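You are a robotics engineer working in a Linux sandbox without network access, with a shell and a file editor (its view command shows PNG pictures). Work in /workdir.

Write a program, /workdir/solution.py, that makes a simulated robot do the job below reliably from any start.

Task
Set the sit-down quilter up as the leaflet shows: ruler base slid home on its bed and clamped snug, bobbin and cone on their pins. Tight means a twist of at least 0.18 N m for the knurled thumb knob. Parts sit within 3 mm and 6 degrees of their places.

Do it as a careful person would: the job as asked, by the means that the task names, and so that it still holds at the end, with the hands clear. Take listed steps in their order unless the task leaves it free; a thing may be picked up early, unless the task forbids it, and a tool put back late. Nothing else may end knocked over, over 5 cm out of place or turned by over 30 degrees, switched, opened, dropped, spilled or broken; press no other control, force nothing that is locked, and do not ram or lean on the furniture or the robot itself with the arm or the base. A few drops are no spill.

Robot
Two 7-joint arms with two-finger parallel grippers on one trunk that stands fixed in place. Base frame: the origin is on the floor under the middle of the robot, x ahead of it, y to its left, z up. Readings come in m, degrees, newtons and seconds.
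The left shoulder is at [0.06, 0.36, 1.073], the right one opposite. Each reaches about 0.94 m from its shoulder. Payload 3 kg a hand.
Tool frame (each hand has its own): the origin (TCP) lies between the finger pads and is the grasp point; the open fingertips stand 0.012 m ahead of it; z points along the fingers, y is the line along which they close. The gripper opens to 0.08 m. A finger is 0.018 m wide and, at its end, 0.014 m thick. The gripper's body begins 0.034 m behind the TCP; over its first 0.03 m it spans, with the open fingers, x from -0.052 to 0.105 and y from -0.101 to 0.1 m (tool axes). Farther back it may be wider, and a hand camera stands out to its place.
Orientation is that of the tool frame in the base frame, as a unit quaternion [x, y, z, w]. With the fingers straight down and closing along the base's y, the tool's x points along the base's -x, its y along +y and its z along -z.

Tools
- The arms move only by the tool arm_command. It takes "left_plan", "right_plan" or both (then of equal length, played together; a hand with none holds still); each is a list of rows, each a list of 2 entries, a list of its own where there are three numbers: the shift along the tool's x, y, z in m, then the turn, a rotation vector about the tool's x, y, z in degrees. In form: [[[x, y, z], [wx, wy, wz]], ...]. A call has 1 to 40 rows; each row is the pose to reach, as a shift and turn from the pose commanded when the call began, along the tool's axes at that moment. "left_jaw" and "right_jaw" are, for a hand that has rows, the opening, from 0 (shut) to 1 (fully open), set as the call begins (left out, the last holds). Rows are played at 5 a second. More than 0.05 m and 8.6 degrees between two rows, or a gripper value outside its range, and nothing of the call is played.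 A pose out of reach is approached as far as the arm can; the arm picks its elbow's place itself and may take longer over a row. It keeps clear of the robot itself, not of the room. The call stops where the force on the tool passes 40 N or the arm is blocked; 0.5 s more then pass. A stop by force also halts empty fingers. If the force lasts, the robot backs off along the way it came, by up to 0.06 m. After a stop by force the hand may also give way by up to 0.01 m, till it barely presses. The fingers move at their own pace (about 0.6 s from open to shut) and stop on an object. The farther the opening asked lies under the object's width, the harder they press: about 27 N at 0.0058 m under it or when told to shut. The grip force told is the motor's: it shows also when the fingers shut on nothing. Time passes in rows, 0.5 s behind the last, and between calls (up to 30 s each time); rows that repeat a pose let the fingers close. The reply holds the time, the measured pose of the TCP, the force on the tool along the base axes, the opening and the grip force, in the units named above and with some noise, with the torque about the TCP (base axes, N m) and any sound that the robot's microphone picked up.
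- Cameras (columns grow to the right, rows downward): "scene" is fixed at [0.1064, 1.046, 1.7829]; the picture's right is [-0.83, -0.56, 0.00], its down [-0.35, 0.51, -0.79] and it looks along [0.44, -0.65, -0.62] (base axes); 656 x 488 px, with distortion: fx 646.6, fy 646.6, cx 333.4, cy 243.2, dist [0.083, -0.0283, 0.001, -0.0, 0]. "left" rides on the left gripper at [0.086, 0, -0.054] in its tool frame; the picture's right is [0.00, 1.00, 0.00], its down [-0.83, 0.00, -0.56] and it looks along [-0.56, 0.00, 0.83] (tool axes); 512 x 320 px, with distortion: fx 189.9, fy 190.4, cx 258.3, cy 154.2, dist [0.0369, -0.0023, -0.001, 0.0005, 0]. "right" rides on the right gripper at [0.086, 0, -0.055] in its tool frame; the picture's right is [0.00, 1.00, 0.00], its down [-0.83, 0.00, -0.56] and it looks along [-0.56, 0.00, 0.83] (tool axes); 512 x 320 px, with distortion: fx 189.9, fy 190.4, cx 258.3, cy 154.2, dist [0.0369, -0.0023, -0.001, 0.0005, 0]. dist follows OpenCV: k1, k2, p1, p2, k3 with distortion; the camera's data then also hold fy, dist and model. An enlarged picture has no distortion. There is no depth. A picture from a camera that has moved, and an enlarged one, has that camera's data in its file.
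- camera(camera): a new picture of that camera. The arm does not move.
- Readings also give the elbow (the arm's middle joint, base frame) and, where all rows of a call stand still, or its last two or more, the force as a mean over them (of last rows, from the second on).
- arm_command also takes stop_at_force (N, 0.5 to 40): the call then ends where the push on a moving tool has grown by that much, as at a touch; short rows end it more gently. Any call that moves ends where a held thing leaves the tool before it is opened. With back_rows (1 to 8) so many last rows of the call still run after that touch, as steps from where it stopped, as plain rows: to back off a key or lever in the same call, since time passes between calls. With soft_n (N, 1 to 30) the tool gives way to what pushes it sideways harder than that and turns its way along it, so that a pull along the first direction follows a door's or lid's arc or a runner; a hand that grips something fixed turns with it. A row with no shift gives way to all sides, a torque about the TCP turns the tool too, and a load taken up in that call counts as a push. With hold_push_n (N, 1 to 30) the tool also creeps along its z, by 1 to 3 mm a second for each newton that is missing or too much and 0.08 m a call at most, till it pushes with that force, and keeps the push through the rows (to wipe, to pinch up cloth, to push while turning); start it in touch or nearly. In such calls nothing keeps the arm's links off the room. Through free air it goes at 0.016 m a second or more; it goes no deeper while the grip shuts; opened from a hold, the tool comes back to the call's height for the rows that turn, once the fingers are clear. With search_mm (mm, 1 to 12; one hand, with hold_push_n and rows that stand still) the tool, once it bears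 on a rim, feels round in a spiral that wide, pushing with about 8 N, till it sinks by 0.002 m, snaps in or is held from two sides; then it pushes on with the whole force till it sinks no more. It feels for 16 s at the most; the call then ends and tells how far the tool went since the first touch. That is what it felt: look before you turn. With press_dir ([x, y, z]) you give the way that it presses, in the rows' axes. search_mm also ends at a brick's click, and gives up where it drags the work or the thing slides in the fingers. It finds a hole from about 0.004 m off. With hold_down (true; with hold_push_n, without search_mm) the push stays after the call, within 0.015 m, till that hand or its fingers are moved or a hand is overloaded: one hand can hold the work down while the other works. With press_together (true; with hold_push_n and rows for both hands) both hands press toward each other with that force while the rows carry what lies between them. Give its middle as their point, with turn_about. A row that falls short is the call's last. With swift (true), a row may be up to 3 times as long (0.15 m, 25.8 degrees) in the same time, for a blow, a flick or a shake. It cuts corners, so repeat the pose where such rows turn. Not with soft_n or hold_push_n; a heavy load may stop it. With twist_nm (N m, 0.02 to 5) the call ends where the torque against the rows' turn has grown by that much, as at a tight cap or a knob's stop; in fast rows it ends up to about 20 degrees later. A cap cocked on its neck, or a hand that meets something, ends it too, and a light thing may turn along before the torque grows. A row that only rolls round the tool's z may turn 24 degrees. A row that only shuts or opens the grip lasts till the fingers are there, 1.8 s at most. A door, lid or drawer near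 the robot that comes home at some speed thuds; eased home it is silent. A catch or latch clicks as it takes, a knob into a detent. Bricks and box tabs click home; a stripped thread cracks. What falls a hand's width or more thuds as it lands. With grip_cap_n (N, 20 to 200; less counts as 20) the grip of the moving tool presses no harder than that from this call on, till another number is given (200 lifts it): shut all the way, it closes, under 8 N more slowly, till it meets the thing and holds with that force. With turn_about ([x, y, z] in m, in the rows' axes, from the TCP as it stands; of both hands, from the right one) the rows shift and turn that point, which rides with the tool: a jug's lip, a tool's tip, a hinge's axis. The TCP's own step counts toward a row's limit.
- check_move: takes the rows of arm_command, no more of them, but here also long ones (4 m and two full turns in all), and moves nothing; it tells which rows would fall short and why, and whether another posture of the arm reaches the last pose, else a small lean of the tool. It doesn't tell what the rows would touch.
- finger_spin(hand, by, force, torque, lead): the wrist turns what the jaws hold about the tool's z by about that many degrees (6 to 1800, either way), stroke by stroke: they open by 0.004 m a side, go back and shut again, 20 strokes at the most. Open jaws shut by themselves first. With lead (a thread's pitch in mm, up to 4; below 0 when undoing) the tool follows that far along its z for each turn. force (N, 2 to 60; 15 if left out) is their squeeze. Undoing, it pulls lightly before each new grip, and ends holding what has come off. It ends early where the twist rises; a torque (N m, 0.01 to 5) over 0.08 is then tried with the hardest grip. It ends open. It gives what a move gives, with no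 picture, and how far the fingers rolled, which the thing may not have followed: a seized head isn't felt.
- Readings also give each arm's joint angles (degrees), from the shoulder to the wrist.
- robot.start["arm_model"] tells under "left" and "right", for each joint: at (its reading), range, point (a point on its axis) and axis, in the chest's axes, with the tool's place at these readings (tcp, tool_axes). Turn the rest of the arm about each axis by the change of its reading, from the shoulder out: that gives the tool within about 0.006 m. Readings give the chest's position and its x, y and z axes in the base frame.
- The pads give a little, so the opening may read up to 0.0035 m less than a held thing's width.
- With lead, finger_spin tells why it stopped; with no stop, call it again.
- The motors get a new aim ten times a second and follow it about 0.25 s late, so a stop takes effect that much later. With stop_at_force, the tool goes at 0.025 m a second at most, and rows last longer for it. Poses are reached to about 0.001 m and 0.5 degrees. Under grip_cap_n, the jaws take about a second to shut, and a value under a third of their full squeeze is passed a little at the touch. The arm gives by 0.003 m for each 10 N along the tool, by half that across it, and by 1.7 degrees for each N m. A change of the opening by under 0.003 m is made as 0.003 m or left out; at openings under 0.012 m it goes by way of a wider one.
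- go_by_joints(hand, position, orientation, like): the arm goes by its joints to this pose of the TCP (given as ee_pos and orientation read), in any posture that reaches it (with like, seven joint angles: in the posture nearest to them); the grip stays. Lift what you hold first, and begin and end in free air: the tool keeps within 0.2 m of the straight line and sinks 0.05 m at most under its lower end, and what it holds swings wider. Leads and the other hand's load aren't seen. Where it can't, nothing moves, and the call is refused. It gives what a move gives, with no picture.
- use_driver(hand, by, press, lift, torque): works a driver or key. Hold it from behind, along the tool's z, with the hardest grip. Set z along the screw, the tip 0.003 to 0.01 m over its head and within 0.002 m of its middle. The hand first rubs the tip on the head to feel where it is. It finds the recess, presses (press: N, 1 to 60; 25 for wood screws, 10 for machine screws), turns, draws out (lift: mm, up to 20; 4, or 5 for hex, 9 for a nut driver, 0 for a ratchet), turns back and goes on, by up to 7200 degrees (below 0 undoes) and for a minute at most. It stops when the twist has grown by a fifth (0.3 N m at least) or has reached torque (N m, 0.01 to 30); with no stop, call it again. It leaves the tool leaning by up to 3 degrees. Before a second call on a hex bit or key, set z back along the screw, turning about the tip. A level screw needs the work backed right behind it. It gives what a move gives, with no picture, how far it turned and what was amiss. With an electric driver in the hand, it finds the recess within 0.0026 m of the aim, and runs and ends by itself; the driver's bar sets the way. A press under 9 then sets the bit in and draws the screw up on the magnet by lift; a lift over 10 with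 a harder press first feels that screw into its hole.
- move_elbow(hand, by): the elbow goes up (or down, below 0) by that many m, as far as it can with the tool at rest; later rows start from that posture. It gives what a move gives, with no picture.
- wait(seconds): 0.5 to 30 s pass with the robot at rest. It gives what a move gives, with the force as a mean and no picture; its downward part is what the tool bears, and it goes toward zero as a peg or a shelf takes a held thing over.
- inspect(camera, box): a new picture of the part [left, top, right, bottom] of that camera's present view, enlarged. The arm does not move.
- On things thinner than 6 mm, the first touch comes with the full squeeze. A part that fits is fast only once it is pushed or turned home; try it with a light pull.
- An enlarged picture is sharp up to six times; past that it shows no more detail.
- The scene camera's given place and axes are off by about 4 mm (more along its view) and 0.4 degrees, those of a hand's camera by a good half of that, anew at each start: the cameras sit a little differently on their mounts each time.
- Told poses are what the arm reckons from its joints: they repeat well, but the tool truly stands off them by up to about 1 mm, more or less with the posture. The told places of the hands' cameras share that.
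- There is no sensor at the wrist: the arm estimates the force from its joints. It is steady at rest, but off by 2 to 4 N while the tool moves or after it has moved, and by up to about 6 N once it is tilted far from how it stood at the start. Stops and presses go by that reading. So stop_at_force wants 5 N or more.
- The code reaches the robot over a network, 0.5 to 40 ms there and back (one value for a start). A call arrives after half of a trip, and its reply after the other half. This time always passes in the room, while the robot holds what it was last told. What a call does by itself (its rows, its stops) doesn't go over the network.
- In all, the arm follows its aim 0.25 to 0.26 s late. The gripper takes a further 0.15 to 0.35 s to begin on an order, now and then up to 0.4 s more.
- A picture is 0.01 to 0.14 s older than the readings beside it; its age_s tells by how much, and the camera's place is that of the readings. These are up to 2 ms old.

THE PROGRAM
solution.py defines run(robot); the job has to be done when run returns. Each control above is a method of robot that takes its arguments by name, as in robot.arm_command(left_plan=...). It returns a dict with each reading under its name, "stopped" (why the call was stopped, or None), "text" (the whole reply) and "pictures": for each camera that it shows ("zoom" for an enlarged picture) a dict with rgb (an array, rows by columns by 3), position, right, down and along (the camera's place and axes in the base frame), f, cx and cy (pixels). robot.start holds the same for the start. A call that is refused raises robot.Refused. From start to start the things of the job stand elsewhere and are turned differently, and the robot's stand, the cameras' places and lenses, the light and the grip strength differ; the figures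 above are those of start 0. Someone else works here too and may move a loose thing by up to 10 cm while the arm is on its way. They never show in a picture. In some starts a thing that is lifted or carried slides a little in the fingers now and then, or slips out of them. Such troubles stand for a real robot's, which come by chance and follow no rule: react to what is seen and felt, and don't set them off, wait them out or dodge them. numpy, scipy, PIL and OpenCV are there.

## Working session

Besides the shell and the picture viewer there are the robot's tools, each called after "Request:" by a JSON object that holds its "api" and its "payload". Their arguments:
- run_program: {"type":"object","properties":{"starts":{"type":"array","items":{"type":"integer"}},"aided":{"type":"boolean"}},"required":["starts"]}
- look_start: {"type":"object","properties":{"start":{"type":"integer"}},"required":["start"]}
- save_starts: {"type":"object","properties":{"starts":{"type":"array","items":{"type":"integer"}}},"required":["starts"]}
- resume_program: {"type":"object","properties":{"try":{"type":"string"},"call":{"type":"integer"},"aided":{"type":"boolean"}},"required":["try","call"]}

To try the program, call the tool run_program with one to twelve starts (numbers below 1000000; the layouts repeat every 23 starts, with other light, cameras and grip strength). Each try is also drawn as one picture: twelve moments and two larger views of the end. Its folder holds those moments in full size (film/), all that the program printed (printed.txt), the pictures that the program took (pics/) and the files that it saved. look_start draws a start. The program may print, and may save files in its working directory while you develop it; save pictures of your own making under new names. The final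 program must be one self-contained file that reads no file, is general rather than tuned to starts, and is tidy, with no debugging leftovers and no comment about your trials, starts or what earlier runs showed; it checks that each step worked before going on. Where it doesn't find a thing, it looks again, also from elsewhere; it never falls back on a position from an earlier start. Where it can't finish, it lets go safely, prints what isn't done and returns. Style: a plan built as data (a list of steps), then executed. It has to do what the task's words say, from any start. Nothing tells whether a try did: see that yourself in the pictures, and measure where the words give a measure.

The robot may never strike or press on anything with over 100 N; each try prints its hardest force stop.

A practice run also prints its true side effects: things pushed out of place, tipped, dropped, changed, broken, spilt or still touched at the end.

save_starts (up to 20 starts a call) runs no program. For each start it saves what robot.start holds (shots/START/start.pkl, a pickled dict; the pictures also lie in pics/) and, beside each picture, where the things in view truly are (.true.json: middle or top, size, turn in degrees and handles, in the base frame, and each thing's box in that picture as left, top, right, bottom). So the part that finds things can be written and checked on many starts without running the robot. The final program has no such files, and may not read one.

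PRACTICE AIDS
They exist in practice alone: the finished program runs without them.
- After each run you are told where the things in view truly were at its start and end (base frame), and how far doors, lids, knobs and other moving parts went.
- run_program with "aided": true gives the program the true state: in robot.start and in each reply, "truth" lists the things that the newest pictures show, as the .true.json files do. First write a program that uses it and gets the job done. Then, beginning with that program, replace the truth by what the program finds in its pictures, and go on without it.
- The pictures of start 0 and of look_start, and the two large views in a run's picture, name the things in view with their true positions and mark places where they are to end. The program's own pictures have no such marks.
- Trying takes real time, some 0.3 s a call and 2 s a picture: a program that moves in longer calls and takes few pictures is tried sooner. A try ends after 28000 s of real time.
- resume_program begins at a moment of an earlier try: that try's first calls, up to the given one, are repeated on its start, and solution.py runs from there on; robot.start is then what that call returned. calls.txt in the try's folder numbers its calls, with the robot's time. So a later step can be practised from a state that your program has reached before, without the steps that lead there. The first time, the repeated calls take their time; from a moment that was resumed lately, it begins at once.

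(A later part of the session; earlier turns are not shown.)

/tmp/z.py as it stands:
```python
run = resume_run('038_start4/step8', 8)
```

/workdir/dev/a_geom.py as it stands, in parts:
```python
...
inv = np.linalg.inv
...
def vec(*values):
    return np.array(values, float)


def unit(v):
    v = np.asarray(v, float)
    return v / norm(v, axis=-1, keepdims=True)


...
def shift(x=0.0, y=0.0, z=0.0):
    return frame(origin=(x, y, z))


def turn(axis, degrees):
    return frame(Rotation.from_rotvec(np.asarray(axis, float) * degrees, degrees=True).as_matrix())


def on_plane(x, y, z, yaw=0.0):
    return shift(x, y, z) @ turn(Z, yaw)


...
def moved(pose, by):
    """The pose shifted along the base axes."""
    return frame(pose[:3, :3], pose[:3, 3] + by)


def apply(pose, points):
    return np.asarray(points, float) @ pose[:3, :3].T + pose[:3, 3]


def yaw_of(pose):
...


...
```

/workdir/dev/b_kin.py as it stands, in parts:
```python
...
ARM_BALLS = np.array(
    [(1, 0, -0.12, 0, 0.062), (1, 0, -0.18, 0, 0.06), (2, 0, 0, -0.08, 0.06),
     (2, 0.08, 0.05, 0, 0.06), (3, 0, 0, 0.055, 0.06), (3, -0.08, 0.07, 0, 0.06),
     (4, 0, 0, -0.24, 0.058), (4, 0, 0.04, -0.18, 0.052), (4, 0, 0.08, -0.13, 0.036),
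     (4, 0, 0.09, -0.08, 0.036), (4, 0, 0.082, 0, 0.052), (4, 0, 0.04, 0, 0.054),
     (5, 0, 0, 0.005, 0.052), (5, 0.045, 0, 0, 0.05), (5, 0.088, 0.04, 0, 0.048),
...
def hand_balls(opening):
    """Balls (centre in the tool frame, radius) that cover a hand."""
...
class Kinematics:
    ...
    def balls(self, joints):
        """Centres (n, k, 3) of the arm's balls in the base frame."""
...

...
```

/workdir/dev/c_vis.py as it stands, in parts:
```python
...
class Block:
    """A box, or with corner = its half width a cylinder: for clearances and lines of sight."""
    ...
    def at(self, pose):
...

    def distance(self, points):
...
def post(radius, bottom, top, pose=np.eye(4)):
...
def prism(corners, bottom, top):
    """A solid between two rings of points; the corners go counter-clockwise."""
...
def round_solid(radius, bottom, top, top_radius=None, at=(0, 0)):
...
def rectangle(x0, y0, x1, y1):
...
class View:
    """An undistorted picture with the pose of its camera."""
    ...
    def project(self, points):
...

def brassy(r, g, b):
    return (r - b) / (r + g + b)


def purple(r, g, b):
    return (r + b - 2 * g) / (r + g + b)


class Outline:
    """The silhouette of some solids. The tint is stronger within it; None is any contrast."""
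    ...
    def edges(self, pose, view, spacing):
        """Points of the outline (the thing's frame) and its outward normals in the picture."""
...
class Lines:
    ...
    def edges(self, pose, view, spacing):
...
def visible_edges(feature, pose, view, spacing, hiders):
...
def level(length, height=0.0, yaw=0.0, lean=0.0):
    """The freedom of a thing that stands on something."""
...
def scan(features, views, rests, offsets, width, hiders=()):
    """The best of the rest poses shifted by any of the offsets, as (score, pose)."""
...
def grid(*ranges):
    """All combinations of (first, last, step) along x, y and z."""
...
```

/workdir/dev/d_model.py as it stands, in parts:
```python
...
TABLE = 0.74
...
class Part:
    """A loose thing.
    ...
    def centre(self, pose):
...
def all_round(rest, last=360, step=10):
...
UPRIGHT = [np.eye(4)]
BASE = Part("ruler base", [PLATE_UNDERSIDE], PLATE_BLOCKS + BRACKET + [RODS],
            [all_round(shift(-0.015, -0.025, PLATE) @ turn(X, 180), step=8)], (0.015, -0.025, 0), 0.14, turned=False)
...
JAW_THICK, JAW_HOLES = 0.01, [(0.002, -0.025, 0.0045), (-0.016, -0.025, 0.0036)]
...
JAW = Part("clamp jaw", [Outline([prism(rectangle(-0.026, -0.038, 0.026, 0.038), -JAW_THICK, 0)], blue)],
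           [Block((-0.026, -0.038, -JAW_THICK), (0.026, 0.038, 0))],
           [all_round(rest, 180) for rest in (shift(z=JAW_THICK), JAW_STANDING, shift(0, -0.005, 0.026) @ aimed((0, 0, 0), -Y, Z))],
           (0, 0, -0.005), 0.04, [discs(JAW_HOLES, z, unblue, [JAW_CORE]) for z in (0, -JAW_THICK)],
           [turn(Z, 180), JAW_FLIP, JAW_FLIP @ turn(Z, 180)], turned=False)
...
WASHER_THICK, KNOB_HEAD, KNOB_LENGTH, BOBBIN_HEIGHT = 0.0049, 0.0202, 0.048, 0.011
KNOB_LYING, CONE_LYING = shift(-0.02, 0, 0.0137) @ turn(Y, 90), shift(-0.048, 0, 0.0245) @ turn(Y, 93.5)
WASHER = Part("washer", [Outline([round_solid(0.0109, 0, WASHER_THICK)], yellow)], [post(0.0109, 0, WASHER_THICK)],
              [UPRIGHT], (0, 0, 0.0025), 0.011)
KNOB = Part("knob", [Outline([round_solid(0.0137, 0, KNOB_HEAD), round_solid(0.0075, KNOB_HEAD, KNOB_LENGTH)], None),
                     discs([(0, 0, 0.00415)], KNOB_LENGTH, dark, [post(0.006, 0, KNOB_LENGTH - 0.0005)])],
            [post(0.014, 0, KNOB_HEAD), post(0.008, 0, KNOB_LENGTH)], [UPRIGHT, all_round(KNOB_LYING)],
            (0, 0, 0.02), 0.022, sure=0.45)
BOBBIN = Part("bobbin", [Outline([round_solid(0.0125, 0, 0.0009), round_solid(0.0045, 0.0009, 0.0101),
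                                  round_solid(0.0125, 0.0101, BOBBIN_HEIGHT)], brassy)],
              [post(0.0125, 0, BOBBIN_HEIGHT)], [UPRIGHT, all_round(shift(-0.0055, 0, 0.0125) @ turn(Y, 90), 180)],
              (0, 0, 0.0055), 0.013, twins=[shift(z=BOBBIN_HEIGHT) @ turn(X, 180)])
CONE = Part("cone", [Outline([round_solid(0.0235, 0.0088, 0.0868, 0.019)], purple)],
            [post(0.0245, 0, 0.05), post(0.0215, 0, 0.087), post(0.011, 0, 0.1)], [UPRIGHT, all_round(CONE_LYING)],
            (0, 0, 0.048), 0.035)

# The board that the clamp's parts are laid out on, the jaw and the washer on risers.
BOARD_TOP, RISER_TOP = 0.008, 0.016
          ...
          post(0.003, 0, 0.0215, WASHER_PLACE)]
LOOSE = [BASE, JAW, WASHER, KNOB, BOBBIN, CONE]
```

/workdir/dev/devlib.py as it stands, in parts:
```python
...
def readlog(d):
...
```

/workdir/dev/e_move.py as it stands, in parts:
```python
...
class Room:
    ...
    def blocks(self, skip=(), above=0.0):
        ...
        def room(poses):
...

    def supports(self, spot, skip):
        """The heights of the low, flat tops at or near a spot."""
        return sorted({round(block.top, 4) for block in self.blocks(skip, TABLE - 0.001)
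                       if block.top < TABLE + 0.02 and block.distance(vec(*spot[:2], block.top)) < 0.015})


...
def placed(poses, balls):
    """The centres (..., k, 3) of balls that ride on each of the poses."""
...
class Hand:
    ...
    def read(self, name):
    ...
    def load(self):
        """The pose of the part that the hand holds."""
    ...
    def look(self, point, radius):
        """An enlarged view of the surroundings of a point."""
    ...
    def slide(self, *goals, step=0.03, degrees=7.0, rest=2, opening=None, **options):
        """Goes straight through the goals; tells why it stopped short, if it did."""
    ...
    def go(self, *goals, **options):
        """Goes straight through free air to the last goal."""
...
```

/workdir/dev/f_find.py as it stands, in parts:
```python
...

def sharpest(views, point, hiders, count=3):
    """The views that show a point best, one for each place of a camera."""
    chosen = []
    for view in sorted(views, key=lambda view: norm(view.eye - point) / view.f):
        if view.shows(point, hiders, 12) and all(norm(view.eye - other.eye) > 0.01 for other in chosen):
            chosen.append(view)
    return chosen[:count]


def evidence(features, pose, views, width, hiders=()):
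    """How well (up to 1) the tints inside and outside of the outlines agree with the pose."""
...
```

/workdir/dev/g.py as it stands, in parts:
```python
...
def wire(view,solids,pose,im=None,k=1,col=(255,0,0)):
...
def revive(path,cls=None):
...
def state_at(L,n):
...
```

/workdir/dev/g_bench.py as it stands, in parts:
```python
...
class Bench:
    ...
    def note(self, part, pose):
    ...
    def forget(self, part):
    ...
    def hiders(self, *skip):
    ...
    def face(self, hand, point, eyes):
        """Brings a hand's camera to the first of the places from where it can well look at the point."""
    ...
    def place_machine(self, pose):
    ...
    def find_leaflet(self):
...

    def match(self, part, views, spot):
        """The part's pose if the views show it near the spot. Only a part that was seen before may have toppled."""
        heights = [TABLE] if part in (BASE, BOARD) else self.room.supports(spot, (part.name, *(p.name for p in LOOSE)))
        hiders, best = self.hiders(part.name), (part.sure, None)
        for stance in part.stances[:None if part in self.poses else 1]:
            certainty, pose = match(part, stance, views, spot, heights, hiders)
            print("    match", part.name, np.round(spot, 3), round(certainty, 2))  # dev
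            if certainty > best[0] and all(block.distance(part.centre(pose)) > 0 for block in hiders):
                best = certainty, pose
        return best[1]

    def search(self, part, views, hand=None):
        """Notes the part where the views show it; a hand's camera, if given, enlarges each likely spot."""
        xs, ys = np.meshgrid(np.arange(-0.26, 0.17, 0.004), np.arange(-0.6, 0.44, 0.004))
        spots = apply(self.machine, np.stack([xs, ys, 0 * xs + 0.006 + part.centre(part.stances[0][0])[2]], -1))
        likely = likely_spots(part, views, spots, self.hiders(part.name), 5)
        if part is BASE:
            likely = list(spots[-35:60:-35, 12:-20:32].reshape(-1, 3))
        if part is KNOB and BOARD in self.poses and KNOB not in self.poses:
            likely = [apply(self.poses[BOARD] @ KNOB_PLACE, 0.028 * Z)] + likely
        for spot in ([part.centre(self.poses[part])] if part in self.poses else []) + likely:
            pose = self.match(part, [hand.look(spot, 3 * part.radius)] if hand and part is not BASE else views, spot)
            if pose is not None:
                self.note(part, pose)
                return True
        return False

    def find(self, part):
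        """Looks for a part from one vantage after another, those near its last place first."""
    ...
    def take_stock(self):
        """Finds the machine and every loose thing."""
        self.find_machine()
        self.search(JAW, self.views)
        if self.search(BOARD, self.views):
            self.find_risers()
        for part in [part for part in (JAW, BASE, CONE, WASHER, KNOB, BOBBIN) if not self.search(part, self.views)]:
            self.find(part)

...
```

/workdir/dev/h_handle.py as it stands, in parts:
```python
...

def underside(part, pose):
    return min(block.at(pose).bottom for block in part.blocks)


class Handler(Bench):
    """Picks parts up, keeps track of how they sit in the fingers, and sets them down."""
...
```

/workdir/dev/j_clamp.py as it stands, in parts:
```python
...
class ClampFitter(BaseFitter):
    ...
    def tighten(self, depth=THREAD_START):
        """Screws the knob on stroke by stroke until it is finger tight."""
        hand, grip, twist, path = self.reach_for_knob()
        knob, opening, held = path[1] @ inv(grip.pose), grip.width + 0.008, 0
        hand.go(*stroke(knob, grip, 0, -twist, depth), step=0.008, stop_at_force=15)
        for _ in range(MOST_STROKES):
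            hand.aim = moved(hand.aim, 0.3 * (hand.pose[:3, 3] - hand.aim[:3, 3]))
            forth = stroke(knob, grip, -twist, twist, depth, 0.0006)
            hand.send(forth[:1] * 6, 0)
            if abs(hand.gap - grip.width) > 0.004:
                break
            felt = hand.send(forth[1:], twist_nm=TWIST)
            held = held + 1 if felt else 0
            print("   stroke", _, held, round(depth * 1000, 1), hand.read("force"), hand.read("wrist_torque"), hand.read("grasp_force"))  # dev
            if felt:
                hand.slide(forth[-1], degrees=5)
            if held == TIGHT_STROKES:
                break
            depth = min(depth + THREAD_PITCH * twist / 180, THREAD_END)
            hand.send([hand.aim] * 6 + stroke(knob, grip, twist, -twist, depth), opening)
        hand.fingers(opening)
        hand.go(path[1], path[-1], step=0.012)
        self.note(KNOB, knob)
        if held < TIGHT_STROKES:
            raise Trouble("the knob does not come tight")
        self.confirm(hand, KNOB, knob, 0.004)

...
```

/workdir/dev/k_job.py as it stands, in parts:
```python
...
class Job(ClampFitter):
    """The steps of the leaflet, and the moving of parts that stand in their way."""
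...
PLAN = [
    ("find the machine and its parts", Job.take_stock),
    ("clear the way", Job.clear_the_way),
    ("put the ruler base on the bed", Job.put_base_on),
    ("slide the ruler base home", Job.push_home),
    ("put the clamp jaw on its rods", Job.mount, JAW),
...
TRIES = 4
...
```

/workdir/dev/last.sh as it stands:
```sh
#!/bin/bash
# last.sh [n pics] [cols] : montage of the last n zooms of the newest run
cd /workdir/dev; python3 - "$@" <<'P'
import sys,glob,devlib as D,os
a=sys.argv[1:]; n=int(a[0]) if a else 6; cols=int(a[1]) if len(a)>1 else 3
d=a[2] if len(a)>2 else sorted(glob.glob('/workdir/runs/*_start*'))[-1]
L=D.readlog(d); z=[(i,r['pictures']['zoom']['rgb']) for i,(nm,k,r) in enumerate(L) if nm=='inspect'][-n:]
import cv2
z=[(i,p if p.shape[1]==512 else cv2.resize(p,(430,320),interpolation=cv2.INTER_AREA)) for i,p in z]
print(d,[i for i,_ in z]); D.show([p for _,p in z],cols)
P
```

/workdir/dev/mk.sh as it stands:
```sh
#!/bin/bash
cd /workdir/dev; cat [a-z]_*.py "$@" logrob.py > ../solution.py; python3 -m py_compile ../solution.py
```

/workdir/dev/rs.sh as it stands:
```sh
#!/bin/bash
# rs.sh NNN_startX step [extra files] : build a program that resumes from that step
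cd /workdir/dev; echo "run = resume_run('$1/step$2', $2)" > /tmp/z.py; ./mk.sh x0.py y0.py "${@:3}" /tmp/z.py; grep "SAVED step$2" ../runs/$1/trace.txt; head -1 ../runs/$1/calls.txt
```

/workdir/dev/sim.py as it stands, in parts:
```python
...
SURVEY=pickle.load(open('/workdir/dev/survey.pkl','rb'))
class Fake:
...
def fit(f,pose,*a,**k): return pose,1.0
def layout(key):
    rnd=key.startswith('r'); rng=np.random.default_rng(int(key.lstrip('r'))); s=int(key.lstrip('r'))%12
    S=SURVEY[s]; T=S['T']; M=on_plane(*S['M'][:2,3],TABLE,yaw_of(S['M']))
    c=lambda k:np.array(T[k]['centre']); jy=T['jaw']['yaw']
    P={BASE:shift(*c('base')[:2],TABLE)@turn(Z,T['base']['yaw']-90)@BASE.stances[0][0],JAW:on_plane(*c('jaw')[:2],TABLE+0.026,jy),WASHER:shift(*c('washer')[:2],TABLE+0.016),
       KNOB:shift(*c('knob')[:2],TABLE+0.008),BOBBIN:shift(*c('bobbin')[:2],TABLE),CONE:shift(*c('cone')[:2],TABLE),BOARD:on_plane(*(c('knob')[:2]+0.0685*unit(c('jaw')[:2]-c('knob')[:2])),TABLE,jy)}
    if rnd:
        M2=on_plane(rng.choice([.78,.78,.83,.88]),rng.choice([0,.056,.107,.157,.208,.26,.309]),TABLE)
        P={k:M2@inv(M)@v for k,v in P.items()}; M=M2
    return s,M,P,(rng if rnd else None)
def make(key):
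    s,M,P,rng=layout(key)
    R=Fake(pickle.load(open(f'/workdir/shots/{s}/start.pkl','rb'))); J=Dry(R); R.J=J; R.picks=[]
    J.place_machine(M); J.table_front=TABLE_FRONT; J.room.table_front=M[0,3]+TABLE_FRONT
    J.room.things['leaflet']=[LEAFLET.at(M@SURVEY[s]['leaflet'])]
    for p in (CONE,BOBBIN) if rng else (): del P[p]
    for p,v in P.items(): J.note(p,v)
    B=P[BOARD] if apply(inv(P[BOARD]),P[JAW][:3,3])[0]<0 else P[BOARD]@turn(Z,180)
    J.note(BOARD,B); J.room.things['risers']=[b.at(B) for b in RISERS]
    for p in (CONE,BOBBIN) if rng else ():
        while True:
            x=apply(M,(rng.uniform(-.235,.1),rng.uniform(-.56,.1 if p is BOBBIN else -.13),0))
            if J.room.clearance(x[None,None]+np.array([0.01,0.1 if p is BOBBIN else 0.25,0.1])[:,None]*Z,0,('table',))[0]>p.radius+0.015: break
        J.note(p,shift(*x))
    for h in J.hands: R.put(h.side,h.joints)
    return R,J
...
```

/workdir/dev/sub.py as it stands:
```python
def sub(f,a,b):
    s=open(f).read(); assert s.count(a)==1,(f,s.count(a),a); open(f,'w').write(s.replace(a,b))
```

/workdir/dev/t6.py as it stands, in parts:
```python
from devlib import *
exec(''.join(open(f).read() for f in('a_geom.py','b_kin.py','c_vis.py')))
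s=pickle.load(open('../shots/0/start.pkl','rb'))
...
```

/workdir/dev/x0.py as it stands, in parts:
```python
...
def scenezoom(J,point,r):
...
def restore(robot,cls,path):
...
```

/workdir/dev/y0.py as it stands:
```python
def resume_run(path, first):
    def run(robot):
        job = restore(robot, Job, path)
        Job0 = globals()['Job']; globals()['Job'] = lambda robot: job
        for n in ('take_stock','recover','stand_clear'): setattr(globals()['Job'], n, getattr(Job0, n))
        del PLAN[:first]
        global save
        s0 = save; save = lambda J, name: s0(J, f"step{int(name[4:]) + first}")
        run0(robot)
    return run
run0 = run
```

```bash
cd /workdir/dev; python3 - <<'E'
from sub import sub
s=open('d_model.py').read()
i=s.index("# The board that the clamp's parts"); j=s.index('LOOSE =')
s=s[:i]+'''# The board that the clamp's parts are laid out on: origin under the jaw, by which it is found.
BOARD_TOP, RISER_TOP = 0.008, 0.016
WASHER_PLACE, KNOB_PLACE = shift(0.067), shift(0.119)
RISERS = [Block((-0.02, -0.03, 0), (0.02, 0.03, RISER_TOP)), post(0.009, 0, RISER_TOP, WASHER_PLACE),
          post(0.003, 0, 0.0215, WASHER_PLACE)]
BOARD = Part("parts board", [Outline([JAW.features[0].solids[0] + (RISER_TOP + JAW_THICK) * Z], blue)],
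             [Block((-0.04, -0.04, 0), (0.141, 0.04, BOARD_TOP))], [all_round(np.eye(4), 180)], (0, 0, 0.021), 0.04,
             [Outline([prism(rectangle(-0.04, -0.04, 0.141, 0.04), 0, BOARD_TOP)], brassy),
              Outline([apply(WASHER_PLACE, round_solid(0.0109, RISER_TOP, RISER_TOP + WASHER_THICK))], yellow)],
             [turn(Z, 180)], turned=False)
'''+s[j:]
open('d_model.py','w').write(s)
sub('c_vis.py' if 'def brassy' in open('c_vis.py').read() else 'b_kin.py','''def purple(''','''def brass(r, g, b):
    return brassy(r, g, b) + np.clip((g - 240) / 100, 0, 0.2)


def purple(''')
sub('d_model.py','BOBBIN_HEIGHT)], brassy)]','BOBBIN_HEIGHT)], brass)]')
s=open('g_bench.py').read()
i=s.index('        self.search(JAW, self.views)')
s=s[:i]+'''        if not self.search(BOARD, self.views):
            self.find(BOARD)
        self.room.things["risers"] = [block.at(self.poses[BOARD]) for block in RISERS]
        for part in [part for part in (JAW, BASE, CONE, WASHER, KNOB, BOBBIN) if not self.search(part, self.views)]:
            self.find(part)
'''
i=s.index('    def match(self'); j=s.index('    def search(self')
s=s[:i]+'''    def could_rest(self, part, pose):
        """Whether a part would lie on something at a pose, and not within it."""
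        middle, bottom = part.centre(pose), underside(part, pose)
        lower = self.room.supports(middle, NAMES, -0.002)
        return (all(block.distance(middle) > 0 for block in self.hiders(part.name))
                and (part in (BASE, BOARD) or max(lower, default=TABLE) < bottom + 0.003))

    def match(self, part, views, spot):
        """The part's pose if the views show it near the spot. Only a part that was seen before may have toppled."""
        heights = [TABLE] if part in (BASE, BOARD) else self.room.supports(spot, NAMES, 0.015)
        best = part.sure, None
        for stance, height in itertools.product(part.stances[:None if part in self.poses else 1], heights):
            certainty, pose = match(part, stance, views, spot, height, self.hiders(part.name))
            print("    match", part.name, np.round(spot, 3), height, round(certainty, 2))  # dev
            if certainty > best[0] and self.could_rest(part, pose):
                best = certainty, pose
        return best[1]

'''+s[j:]
open('g_bench.py','w').write(s)
sub('d_model.py','LOOSE = [BASE, JAW, WASHER, KNOB, BOBBIN, CONE]','''LOOSE = [BASE, JAW, WASHER, KNOB, BOBBIN, CONE]
NAMES = tuple(part.name for part in LOOSE)


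def underside(part, pose):
    return min(block.at(pose).bottom for block in part.blocks)''')
sub('h_handle.py','''def underside(part, pose):
    return min(block.at(pose).bottom for block in part.blocks)


''','')
sub('e_move.py','''    def supports(self, spot, skip):
        """The heights of the low, flat tops at or near a spot."""
        return sorted({round(block.top, 4) for block in self.blocks(skip, TABLE - 0.001)
                       if block.top < TABLE + 0.02 and block.distance(vec(*spot[:2], block.top)) < 0.015})''','''    def supports(self, spot, skip, within):
        """The heights of the low, flat tops under a spot or within a distance of it."""
        return sorted({round(block.top, 4) for block in self.blocks(skip, TABLE - 0.001)
                       if block.top < TABLE + 0.02 and block.distance(vec(*spot[:2], block.top - 0.003)) < within})''')
s=open('f_find.py').read()
i=s.index('def match(')
s=s[:i]+'''def match(part, stance, views, spot, height, hiders):
    """The part's best pose of a stance, at a height and near the spot, as (certainty, pose)."""
    views = sharpest(views, spot, hiders)
    if not views:
        return 0.0, None
    spread, step = 0.5 * part.radius + 0.006, 0.0015 + 0.045 * part.radius
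    offsets = grid((-spread, spread, step), (-spread, spread, step), (0, 0, 1))
    features = part.features if stance is UPRIGHT else part.features[:1]
    view, z = views[0], height + part.centre(stance[0])[2]
    x, y, _ = view.eye + (spot - view.eye) * (z - view.eye[2]) / (spot[2] - view.eye[2])
    score, pose = scan(features, views, [shift(x, y, height) @ rest for rest in stance], offsets, 0.75 * step, hiders)
    if score < 0.2:
        return 0.0, None
    pose, share = fit(features, pose, [view], level(0.01, 0.0002, 6 if len(stance) > 1 else 0), 1.2 * step, hiders)
    pose = max([pose] + [pose @ twin for twin in part.twins],
               key=lambda pose: evidence(part.marks, pose, [view], 0.002, hiders))
    tints = min(evidence([feature], pose, [view], 0.6 * step, hiders) for feature in features)
    in_sight = len(visible_edges(features[0], pose, view, 2, hiders)[0]) / max(len(features[0].edges(pose, view, 2)[0]), 1)
    return share * tints * min(in_sight / 0.6, 1), pose
'''
open('f_find.py','w').write(s)
sub('sim.py',"BOARD:on_plane(*(c('knob')[:2]+0.0685*unit(c('jaw')[:2]-c('knob')[:2])),TABLE,jy)}","BOARD:on_plane(*c('jaw')[:2],TABLE,jy)}")
sub('sim.py',"B=P[BOARD] if apply(inv(P[BOARD]),P[JAW][:3,3])[0]<0 else P[BOARD]@turn(Z,180)","B=P[BOARD]")
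E
grep -n "JAW_PLACE" *.py | grep -v "^t[0-9]"; cat > ptf.sh <<'E'
(OMP_NUM_THREADS=1 python3 tf.py 0 1 2 3 4 5 > /tmp/a.txt 2>&1 & OMP_NUM_THREADS=1 python3 tf.py 6 7 8 9 10 11 > /tmp/b.txt 2>&1; wait); cat /tmp/a.txt /tmp/b.txt
E
bash ptf.sh
```

```text
0 base:0.82/5,0/0° jaw:1.00/2,0/0° washer:0.78/2,0 knob:0.61/3,0 bobbin:0.94/0,0 cone:0.99/0,0 board:0.98/2,0/0° 7s
1 base:0.78/2,0/0° jaw:0.99/3,0/0° washer:0.75/2,0 knob:0.59/2,0 bobbin:0.66/2,0 cone:0.91/1,0 board:0.99/2,0/0° 7s
2 base:0.84/4,0/0° jaw:1.00/4,0/0° washer:0.84/1,0 knob:MISS(0.86) bobbin:0.89/3,0 cone:0.79/1,0 board:1.00/4,0/0° 6s
3 base:0.81/4,0/0° jaw:0.98/2,0/0° washer:0.85/2,0 knob:0.82/3,0 bobbin:MISS(0.25) cone:0.99/2,0 board:0.89/2,0/0° 9s
4 base:0.85/5,0/0° jaw:1.00/1,0/0° washer:0.74/1,0 knob:0.62/0,0 bobbin:0.93/1,0 cone:0.93/1,0 board:1.00/1,0/0° 6s
5 base:0.83/2,0/0° jaw:0.98/0,0/0° washer:0.70/0,0 knob:0.72/1,0 bobbin:0.92/1,0 cone:0.79/1,0 board:0.98/0,0/0° 7s
6 base:0.84/2,0/0° jaw:0.98/2,0/0° washer:0.79/2,0 knob:0.63/1,0 bobbin:0.87/1,0 cone:0.76/1,0 board:0.91/2,0/0° 7s
7 base:0.83/4,0/0° jaw:1.00/3,0/0° washer:0.79/3,0 knob:MISS(0.26) bobbin:0.99/3,0 cone:1.00/1,0 board:0.99/3,0/0° 8s
8 base:0.82/1,0/0° jaw:0.99/1,0/0° washer:0.71/2,0 knob:0.69/2,0 bobbin:0.96/3,0 cone:0.81/3,0 board:0.99/1,0/0° 11s
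9 base:0.81/4,0/0° jaw:1.00/1,0/0° washer:0.79/3,0 knob:0.88/2,0 bobbin:0.89/3,0 cone:1.00/2,0 board:1.00/1,0/0° 7s
10 base:0.81/4,0/0° jaw:0.99/1,0/0° washer:0.74/2,0 knob:0.56/2,0 bobbin:MISS(0.44) cone:0.92/0,0 board:0.97/1,0/0° 8s
11 base:0.81/1,0/0° jaw:0.99/0,0/0° washer:0.82/1,0 knob:0.67/1,0 bobbin:0.77/1,0 cone:0.79/1,0 board:0.99/0,0/0° 7s
```

```bash
cd /workdir/dev; cat > t54.py <<'E'
exec(open('tf.py').read().split("for key in")[0])
ims=[]
for key in ('2','7','10','0'):
    s,M,P,_=layout(key); S=SURVEY[s]
    R=Fake(pickle.load(open(f'/workdir/shots/{s}/start.pkl','rb'))); J=Job(R)
    def fm(): 
        J.views=[View(*v) for v in S['vs'][:6]]; J.place_machine(M); J.find_leaflet()
    J.find_machine=fm; J.find=lambda part:None; out=io.StringIO()
    with contextlib.redirect_stdout(out): J.take_stock()
    print(key,[l.split(']')[1] for l in out.getvalue().split('\n') if 'knob' in l][:3])
    c=KNOB.centre(P[KNOB])
    for v in sharpest(J.views,c,J.hiders('knob'))[:2]:
        im=wire(v,KNOB.features[0].solids,P[KNOB],k=4); u=(v.project(c)*4).astype(int); raw=cv2.resize(v.rgb.astype(np.uint8),None,fx=4,fy=4,interpolation=cv2.INTER_CUBIC)
        for a in (raw,im):
            a=np.pad(a,((200,200),(200,200),(0,0))); ims.append(a[u[1]+50:u[1]+350,u[0]+50:u[0]+350])
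D.show(ims,4)
E
python3 t54.py
```

```text
2 [' 0.74 0.0', ' 0.748 0.07', ' 0.74 0.0']
7 [' 0.74 0.26', ' 0.748 0.0', ' 0.74 0.25']
10 [' 0.74 0.56', ' 0.748 0.54']
0 [' 0.74 0.05', ' 0.748 0.61']
```

View /workdir/pics/a.png

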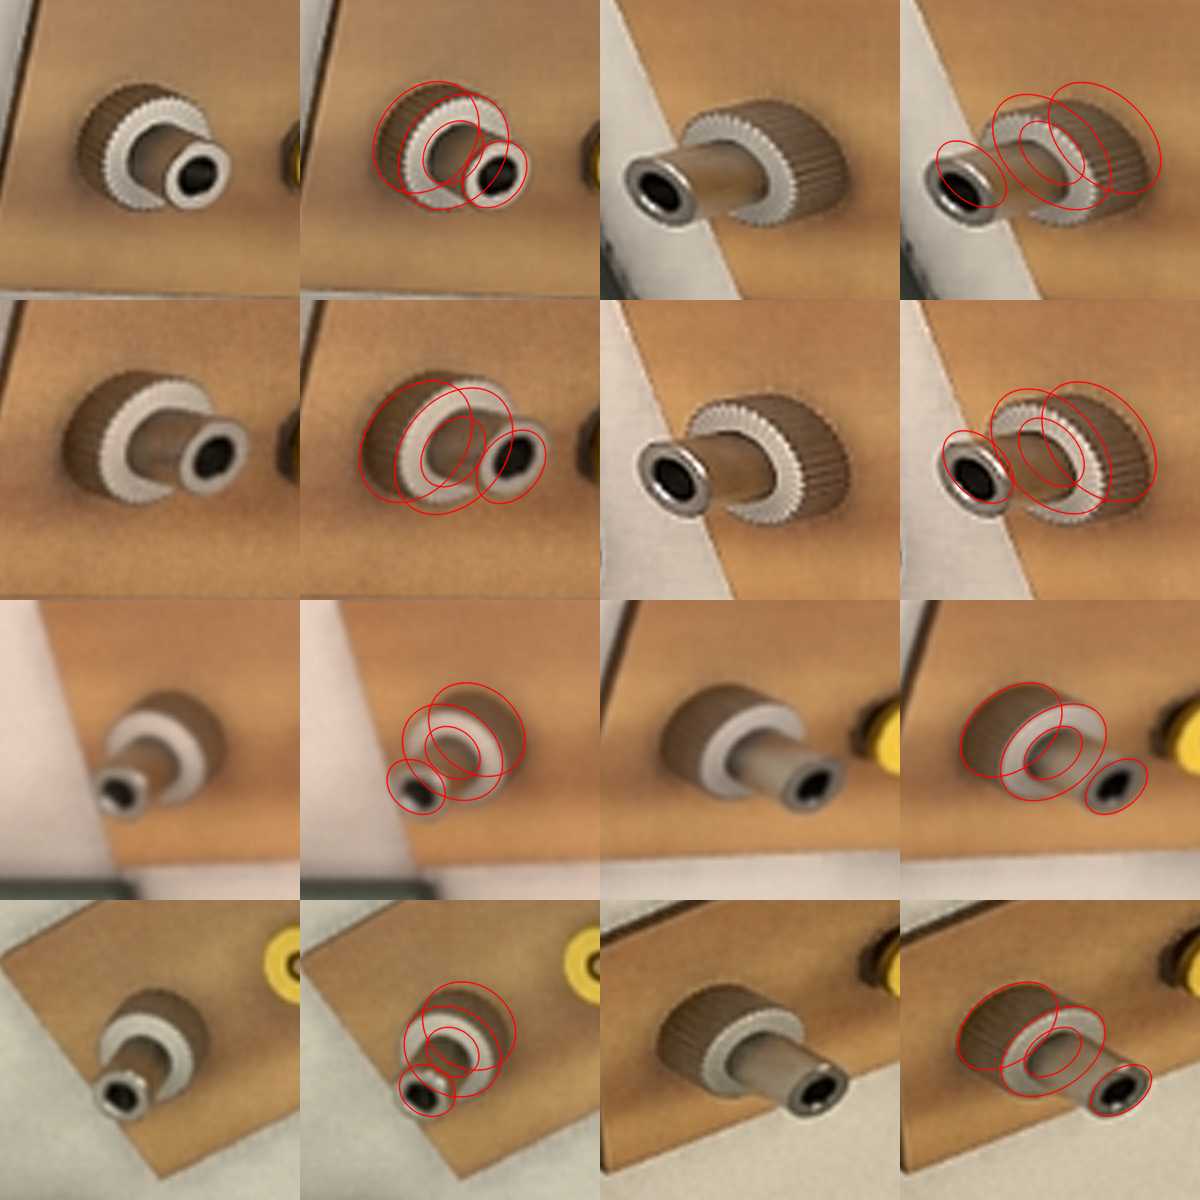

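```bash
cd /workdir/dev; python3 - <<'E'
from sub import sub
f='f_find.py'
sub(f,'''def match(part, stance, views, spot, height, hiders):''','''def match(part, stance, view, spot, height, hiders):''')
sub(f,'''    views = sharpest(views, spot, hiders)
    if not views:
        return 0.0, None
''','')
sub(f,'view, z = views[0], height + part','z = height + part')
sub(f,'scan(features, views, [shift(x, y, height)','scan(features, [view], [shift(x, y, height)')
sub(f,'hiders, count=3):','hiders):')
sub(f,'return chosen[:count]','return chosen')
f='g_bench.py'
sub(f,'''        best = part.sure, None
        for stance, height in itertools.product(part.stances[:None if part in self.poses else 1], heights):
            certainty, pose = match(part, stance, views, spot, height, self.hiders(part.name))
''','''        hiders, best = self.hiders(part.name), (part.sure, None)
        stances = part.stances if part in self.poses else part.stances[:1]
        for view, stance, height in itertools.product(sharpest(views, spot, hiders), stances, heights):
            certainty, pose = match(part, stance, view, spot, height, hiders)
''')
E
bash ptf.sh
```

```text
0 base:0.82/5,0/0° jaw:1.00/2,0/0° washer:0.78/2,0 knob:0.83/0,0 bobbin:0.98/1,0 cone:0.99/0,0 board:0.98/2,0/0° 8s
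1 base:0.78/2,0/0° jaw:1.00/3,0/0° washer:0.76/2,0 knob:0.81/3,0 bobbin:0.94/3,0 cone:0.91/1,0 board:0.99/2,0/0° 7s
2 base:0.84/4,0/0° jaw:1.00/4,0/0° washer:0.83/2,0 knob:0.86/0,0 bobbin:0.98/2,0 cone:0.79/1,0 board:1.00/4,0/0° 8s
3 base:0.81/4,0/0° jaw:0.98/3,0/0° washer:0.87/2,0 knob:0.86/3,0 bobbin:MISS(0.25) cone:0.99/2,0 board:0.93/3,0/0° 8s
4 base:0.85/5,0/0° jaw:1.00/1,0/0° washer:0.75/1,0 knob:0.65/1,0 bobbin:0.98/2,0 cone:0.93/1,0 board:1.00/1,0/0° 7s
5 base:0.83/2,0/0° jaw:0.98/0,0/0° washer:0.70/0,0 knob:0.74/0,0 bobbin:0.99/1,0 cone:0.79/1,0 board:0.98/0,0/0° 7s
6 base:0.84/2,0/0° jaw:0.98/1,0/0° washer:0.80/1,0 knob:0.70/3,0 bobbin:0.90/3,0 cone:0.76/1,0 board:0.95/1,0/0° 7s
7 base:0.83/4,0/0° jaw:1.00/3,0/0° washer:0.81/1,0 knob:0.82/3,0 bobbin:0.99/3,0 cone:1.00/1,0 board:0.99/3,0/0° 7s
8 base:0.82/1,0/0° jaw:0.99/1,0/0° washer:0.74/3,0 knob:0.78/1,0 bobbin:0.96/3,0 cone:0.81/3,0 board:0.99/1,0/0° 7s
9 base:0.81/4,0/0° jaw:1.00/1,0/0° washer:0.79/3,0 knob:0.86/2,0 bobbin:0.97/2,0 cone:1.00/2,0 board:1.00/1,0/0° 8s
10 base:0.81/4,0/0° jaw:0.99/1,0/0° washer:0.74/2,0 knob:0.73/0,0 bobbin:MISS(0.44) cone:0.92/0,0 board:0.97/1,0/0° 8s
11 base:0.81/1,0/0° jaw:0.99/0,0/0° washer:0.82/1,0 knob:0.74/1,0 bobbin:0.77/1,0 cone:0.79/1,0 board:0.99/0,0/0° 8s
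```

```bash
cd /workdir/dev; cat > t55.py <<'E'
exec(open('g.py').read())
np.set_printoptions(precision=4,suppress=True,linewidth=160)
L,rv=revive('043_start3/step1'.replace('_start3','')) if 0 else (None,None)
d='/workdir/runs/043_start3'; L=D.readlog(d)
J=restore(types.SimpleNamespace(start=state_at(L,124)),Job,'043_start3/step1'); print(J.machine[:3,3],yaw_of(J.machine))
for n in (124,130,136,142):
    J.left.readings.update(state_at(L,n)); h=J.left; b=hand_balls(0); c=placed(h.pose,b); out=[]
    for nm in ('machine','leaflet','table'):
        for i,k in enumerate(J.room.things[nm]):
            dd=k.distance(c)-b[:,3]; j=dd.argmin(); out.append((round(dd[j]*1000,1),nm,i,b[j].round(3).tolist()))
            a=h.kin.balls(h.joints)[0]; dd=k.distance(a)-ARM_BALLS[:,4]; j=dd.argmin(); out.append((round(dd[j]*1000,1),nm,i,'arm',j))
    print(n,sorted(out)[:3],h.read('force'),h.read('wrist_torque')-state_at(L,n-2)['left_wrist_torque'], h.read('force')-state_at(L,n-2)['left_mean force'])
E
python3 t55.py; python3 - <<'E'
import cv2
a=cv2.imread('/workdir/runs/043_start3/film.png'); print(a.shape)
E
ls ../runs/043_start3/film
```

```text
[0.7813 0.1057 0.74  ] -0.5451473840041957
124 [(np.float64(4.3), 'machine', 0, [0.09, 0.0, -0.061, 0.021]), (np.float64(10.6), 'table', 0, [-0.04, 0.006, -0.052, 0.014]), (np.float64(13.0), 'leaflet', 0, [0.0, -0.082, -0.053, 0.021])] [-1.8  1.8 -3.4] [-0.29 -0.13 -0.15] [ 0.15  0.47 -3.36]
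130 [(np.float64(3.3), 'machine', 0, [0.09, 0.0, -0.061, 0.021]), (np.float64(10.6), 'table', 0, [-0.04, 0.006, -0.052, 0.014]), (np.float64(14.1), 'leaflet', 0, [0.0, -0.082, -0.053, 0.021])] [-3.6  1.8 -0.8] [ 0.32 -0.11  0.05] [-0.73  0.47  0.22]
136 [(np.float64(4.4), 'machine', 0, [0.09, 0.0, -0.061, 0.021]), (np.float64(10.4), 'table', 0, [-0.04, 0.006, -0.052, 0.014]), (np.float64(11.9), 'leaflet', 0, [0.0, -0.082, -0.053, 0.021])] [-1.8  0.7  0.5] [0.23 0.04 0.12] [-0.23 -1.36  2.64]
142 [(np.float64(3.7), 'machine', 0, [0.09, 0.0, -0.061, 0.021]), (np.float64(10.5), 'table', 0, [-0.04, 0.006, -0.052, 0.014]), (np.float64(13.8), 'leaflet', 0, [0.0, -0.082, -0.053, 0.021])] [-3.8  2.6  0. ] [-0.06 -0.23  0.2 ] [-2.81 -0.6   0.53]
(1000, 1280, 3)
00_0s.png
01_24s.png
02_35s.png
03_62s.png
04_73s.png
05_97s.png
06_136s.png
07_152s.png
08_173s.png
09_210s.png
10_241s.png
11_270s.png
```

```bash
cd /workdir/dev; cat > z3.py <<'E'
def exp(J):
    h=J.left; h.aim=h.pose; P=h.pose; print(P)
    for p in (CONE,KNOB): J.forget(p)
    J.note(KNOB,J.machine@shift(-0.22,-0.1)@KNOB_LYING)
    pt=vec(0.83,0.10,0.83)
    if J.face(J.right,pt,[vec(0.62,0.0,0.86),vec(0.6,-0.03,0.88),vec(0.6,-0.05,0.92)]): J.right.look(pt,0.09); J.right.look(pt,0.05)
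    scenezoom(J,pt,0.12)
    h.go(moved(P,(0,0.006,-0.002)))
    for dz in (-0.002,-0.005):
      for dy in (0.004,0.002,0,-0.002,-0.004,-0.006):
        if h.slide(moved(P,(0,dy,dz)),step=0.002,rest=3,stop_at_force=14): break
      J.right.look(pt,0.06)
      h.slide(moved(P,(0,0.006,dz)))
PLAN[1:]=[('exp',exp)]; TRIES=1
E
./rs.sh 043_start3 1 z3.py
```

```text
SAVED step1 at call 42
1 1.8 s arm_command
```

Request:
{"api": "resume_program", "payload": {"try": "043_start3", "call": 124}}

```text
start 3: the program ran to its end; ended at 243 s after 25 calls; force stops 0; side effects: none; picture: runs/044_start3/film.png
truly, at the start (base frame, m): slotted ruler base middle [0.764, 0.395, 0.783], turned 86.0 degrees; clamp jaw middle [0.606, 0.16, 0.761], turned -72.0 degrees; thrust washer middle [0.626, 0.096, 0.758], turned -72.0 degrees; brass bobbin middle [0.854, 0.052, 0.745], turned 144.0 degrees; quilting thread cone middle [0.616, -0.08, 0.79], turned -76.0 degrees; knurled thumb knob middle [0.642, 0.046, 0.772], turned -72.0 degrees
truly, at the end (base frame, m): slotted ruler base middle [0.808, 0.438, 0.783], turned 92.0 degrees; clamp jaw middle [0.606, 0.16, 0.761], turned -72.0 degrees; thrust washer middle [0.626, 0.096, 0.758], turned -72.0 degrees; brass bobbin middle [0.853, 0.051, 0.745], turned 143.0 degrees; quilting thread cone middle [0.617, -0.383, 0.79], turned -77.0 degrees; knurled thumb knob middle [0.561, 0.01, 0.754], turned -125.0 degrees; small ribbed board middle [0.623, 0.107, 0.75], turned -72.0 degrees; leaflet middle [1.043, 0.3, 0.873], turned -97.0 degrees
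cpu 1 The quilter is set up.
```

```bash
cd /workdir/dev; d=$(ls -d ../runs/* | tail -1); grep -v "^  " $d/trace.txt | cut -c1-150; ./last.sh 5 3
```

```text
STEP exp
SAVED step1 at call 0
[[-0.0126 -0.979   0.2035  0.8597]
 [-0.5351 -0.1653 -0.8285  0.0662]
 [ 0.8447 -0.1193 -0.5218  0.7715]
 [ 0.      0.      0.      1.    ]]
[1] go_ r0 t217 [0.6031,-0.377,1.1453] F[-2.0,1.8,0.9] M[0.1,-0.12,-0.15] g0.0798/0.1 q[-75,-41,68,128,24,47,-34]  
[2] go_ r0 t218 [0.6694,-0.159,1.0702] F[-1.1,1.9,1.1] M[0.13,0.03,-0.17] g0.0798/0.0 q[-78,-52,95,124,33,20,-31]  
[3] go_ r0 t220 [0.6102,0.0427,0.919] F[-0.4,2.7,-0.1] M[-0.04,0.12,-0.35] g0.0798/0.1 q[-80,-61,121,120,38,-8,-24]  
[4] go_ r0 t221 [0.67,0.0438,0.889] F[-2.2,2.0,1.3] M[-0.01,0.02,-0.18] g0.0798/0.0 q[-92,-65,126,108,34,-9,-23]  
[5] arm r3 t222 [0.6702,0.0434,0.8892] F[-2.37,1.65,1.24] M[0.01,0.01,-0.17] g0.0798/0.1 q[-92,-65,126,108,34,-9,-23] {'right_jaw': 1.0} 
[9] arm l3 t223 [0.8595,0.0722,0.7696] F[-2.1,-0.83,-1.12] M[-0.29,-0.34,0.28] g0.0/15.4 q[-1,87,36,41,31,44,72]  
[10] arm l5 t225 [0.8596,0.0706,0.7703] F[-2.03,1.54,-2.88] M[-0.53,-0.29,0.29] g0.0/15.2 q[-1,87,36,41,31,44,72] {'stop_at_force': 14} 
[11] arm l5 t226 [0.8599,0.0692,0.7694] F[-3.36,2.39,-2.19] M[-0.43,-0.38,0.35] g0.0/15.6 q[-1,87,36,40,30,44,72] {'stop_at_force': 14} 
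[12] arm l5 t228 [0.8597,0.0663,0.7696] F[-2.45,1.36,-2.22] M[-0.36,-0.25,0.22] g0.0/16.0 q[0,88,36,39,30,44,72] {'stop_at_force': 14} 
[13] arm l5 t229 [0.8599,0.0642,0.7693] F[-3.09,3.2,-1.86] M[-0.42,-0.23,0.22] g0.0/15.5 q[0,88,36,38,30,44,72] {'stop_at_force': 14} 
[14] arm l5 t231 [0.8602,0.063,0.7694] F[-1.36,3.81,-1.91] M[-0.39,-0.28,-0.12] g0.0/15.0 q[1,89,36,37,30,45,72] {'stop_at_force': 14} 
[15] arm l4 t232 [0.8597,0.0623,0.7693] F[0.9,5.41,-3.48] M[-0.73,-0.24,-0.42] g0.0/15.6 q[1,89,36,36,30,46,72] {'stop_at_force': 14} 
[17] arm l3 t233 [0.8601,0.0719,0.7697] F[-0.49,1.89,-1.0] M[-0.26,-0.02,0.03] g0.0/15.9 q[-1,87,36,40,31,44,72]  
[18] arm l5 t235 [0.8601,0.0707,0.7668] F[-4.7,1.98,-0.97] M[-0.23,-0.36,0.35] g0.0/15.7 q[0,88,36,39,30,44,72] {'stop_at_force': 14} 
[19] arm l5 t236 [0.86,0.0682,0.7666] F[-1.83,1.03,-0.88] M[-0.35,-0.21,0.23] g0.0/15.7 q[0,88,36,38,30,44,72] {'stop_at_force': 14} 
[20] arm l5 t238 [0.86,0.0667,0.7664] F[-3.07,0.79,-0.19] M[-0.24,-0.16,0.26] g0.0/15.5 q[0,88,36,38,30,44,72] {'stop_at_force': 14} 
[21] arm l5 t239 [0.8601,0.064,0.7667] F[-2.57,1.68,0.36] M[-0.15,-0.19,0.28] g0.0/15.4 q[1,89,36,37,30,45,73] {'stop_at_force': 14} 
[22] arm l5 t241 [0.8601,0.0623,0.7663] F[-2.26,2.26,0.59] M[-0.28,-0.16,0.17] g0.0/15.6 q[1,89,36,36,30,45,73] {'stop_at_force': 14} 
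[23] arm l4 t242 [0.8595,0.061,0.7664] F[-1.14,5.34,1.18] M[-0.42,-0.19,-0.1] g0.0/15.8 q[2,90,36,34,30,46,73] {'stop_at_force': 14} 
[25] arm l3 t243 [0.8601,0.0718,0.7663] F[-2.4,1.16,-1.87] M[-0.32,-0.17,0.16] g0.0/15.6 q[-1,88,36,39,31,44,72]  
The quilter is set up.
/workdir/runs/044_start3 [6, 7, 8, 16, 24]
```

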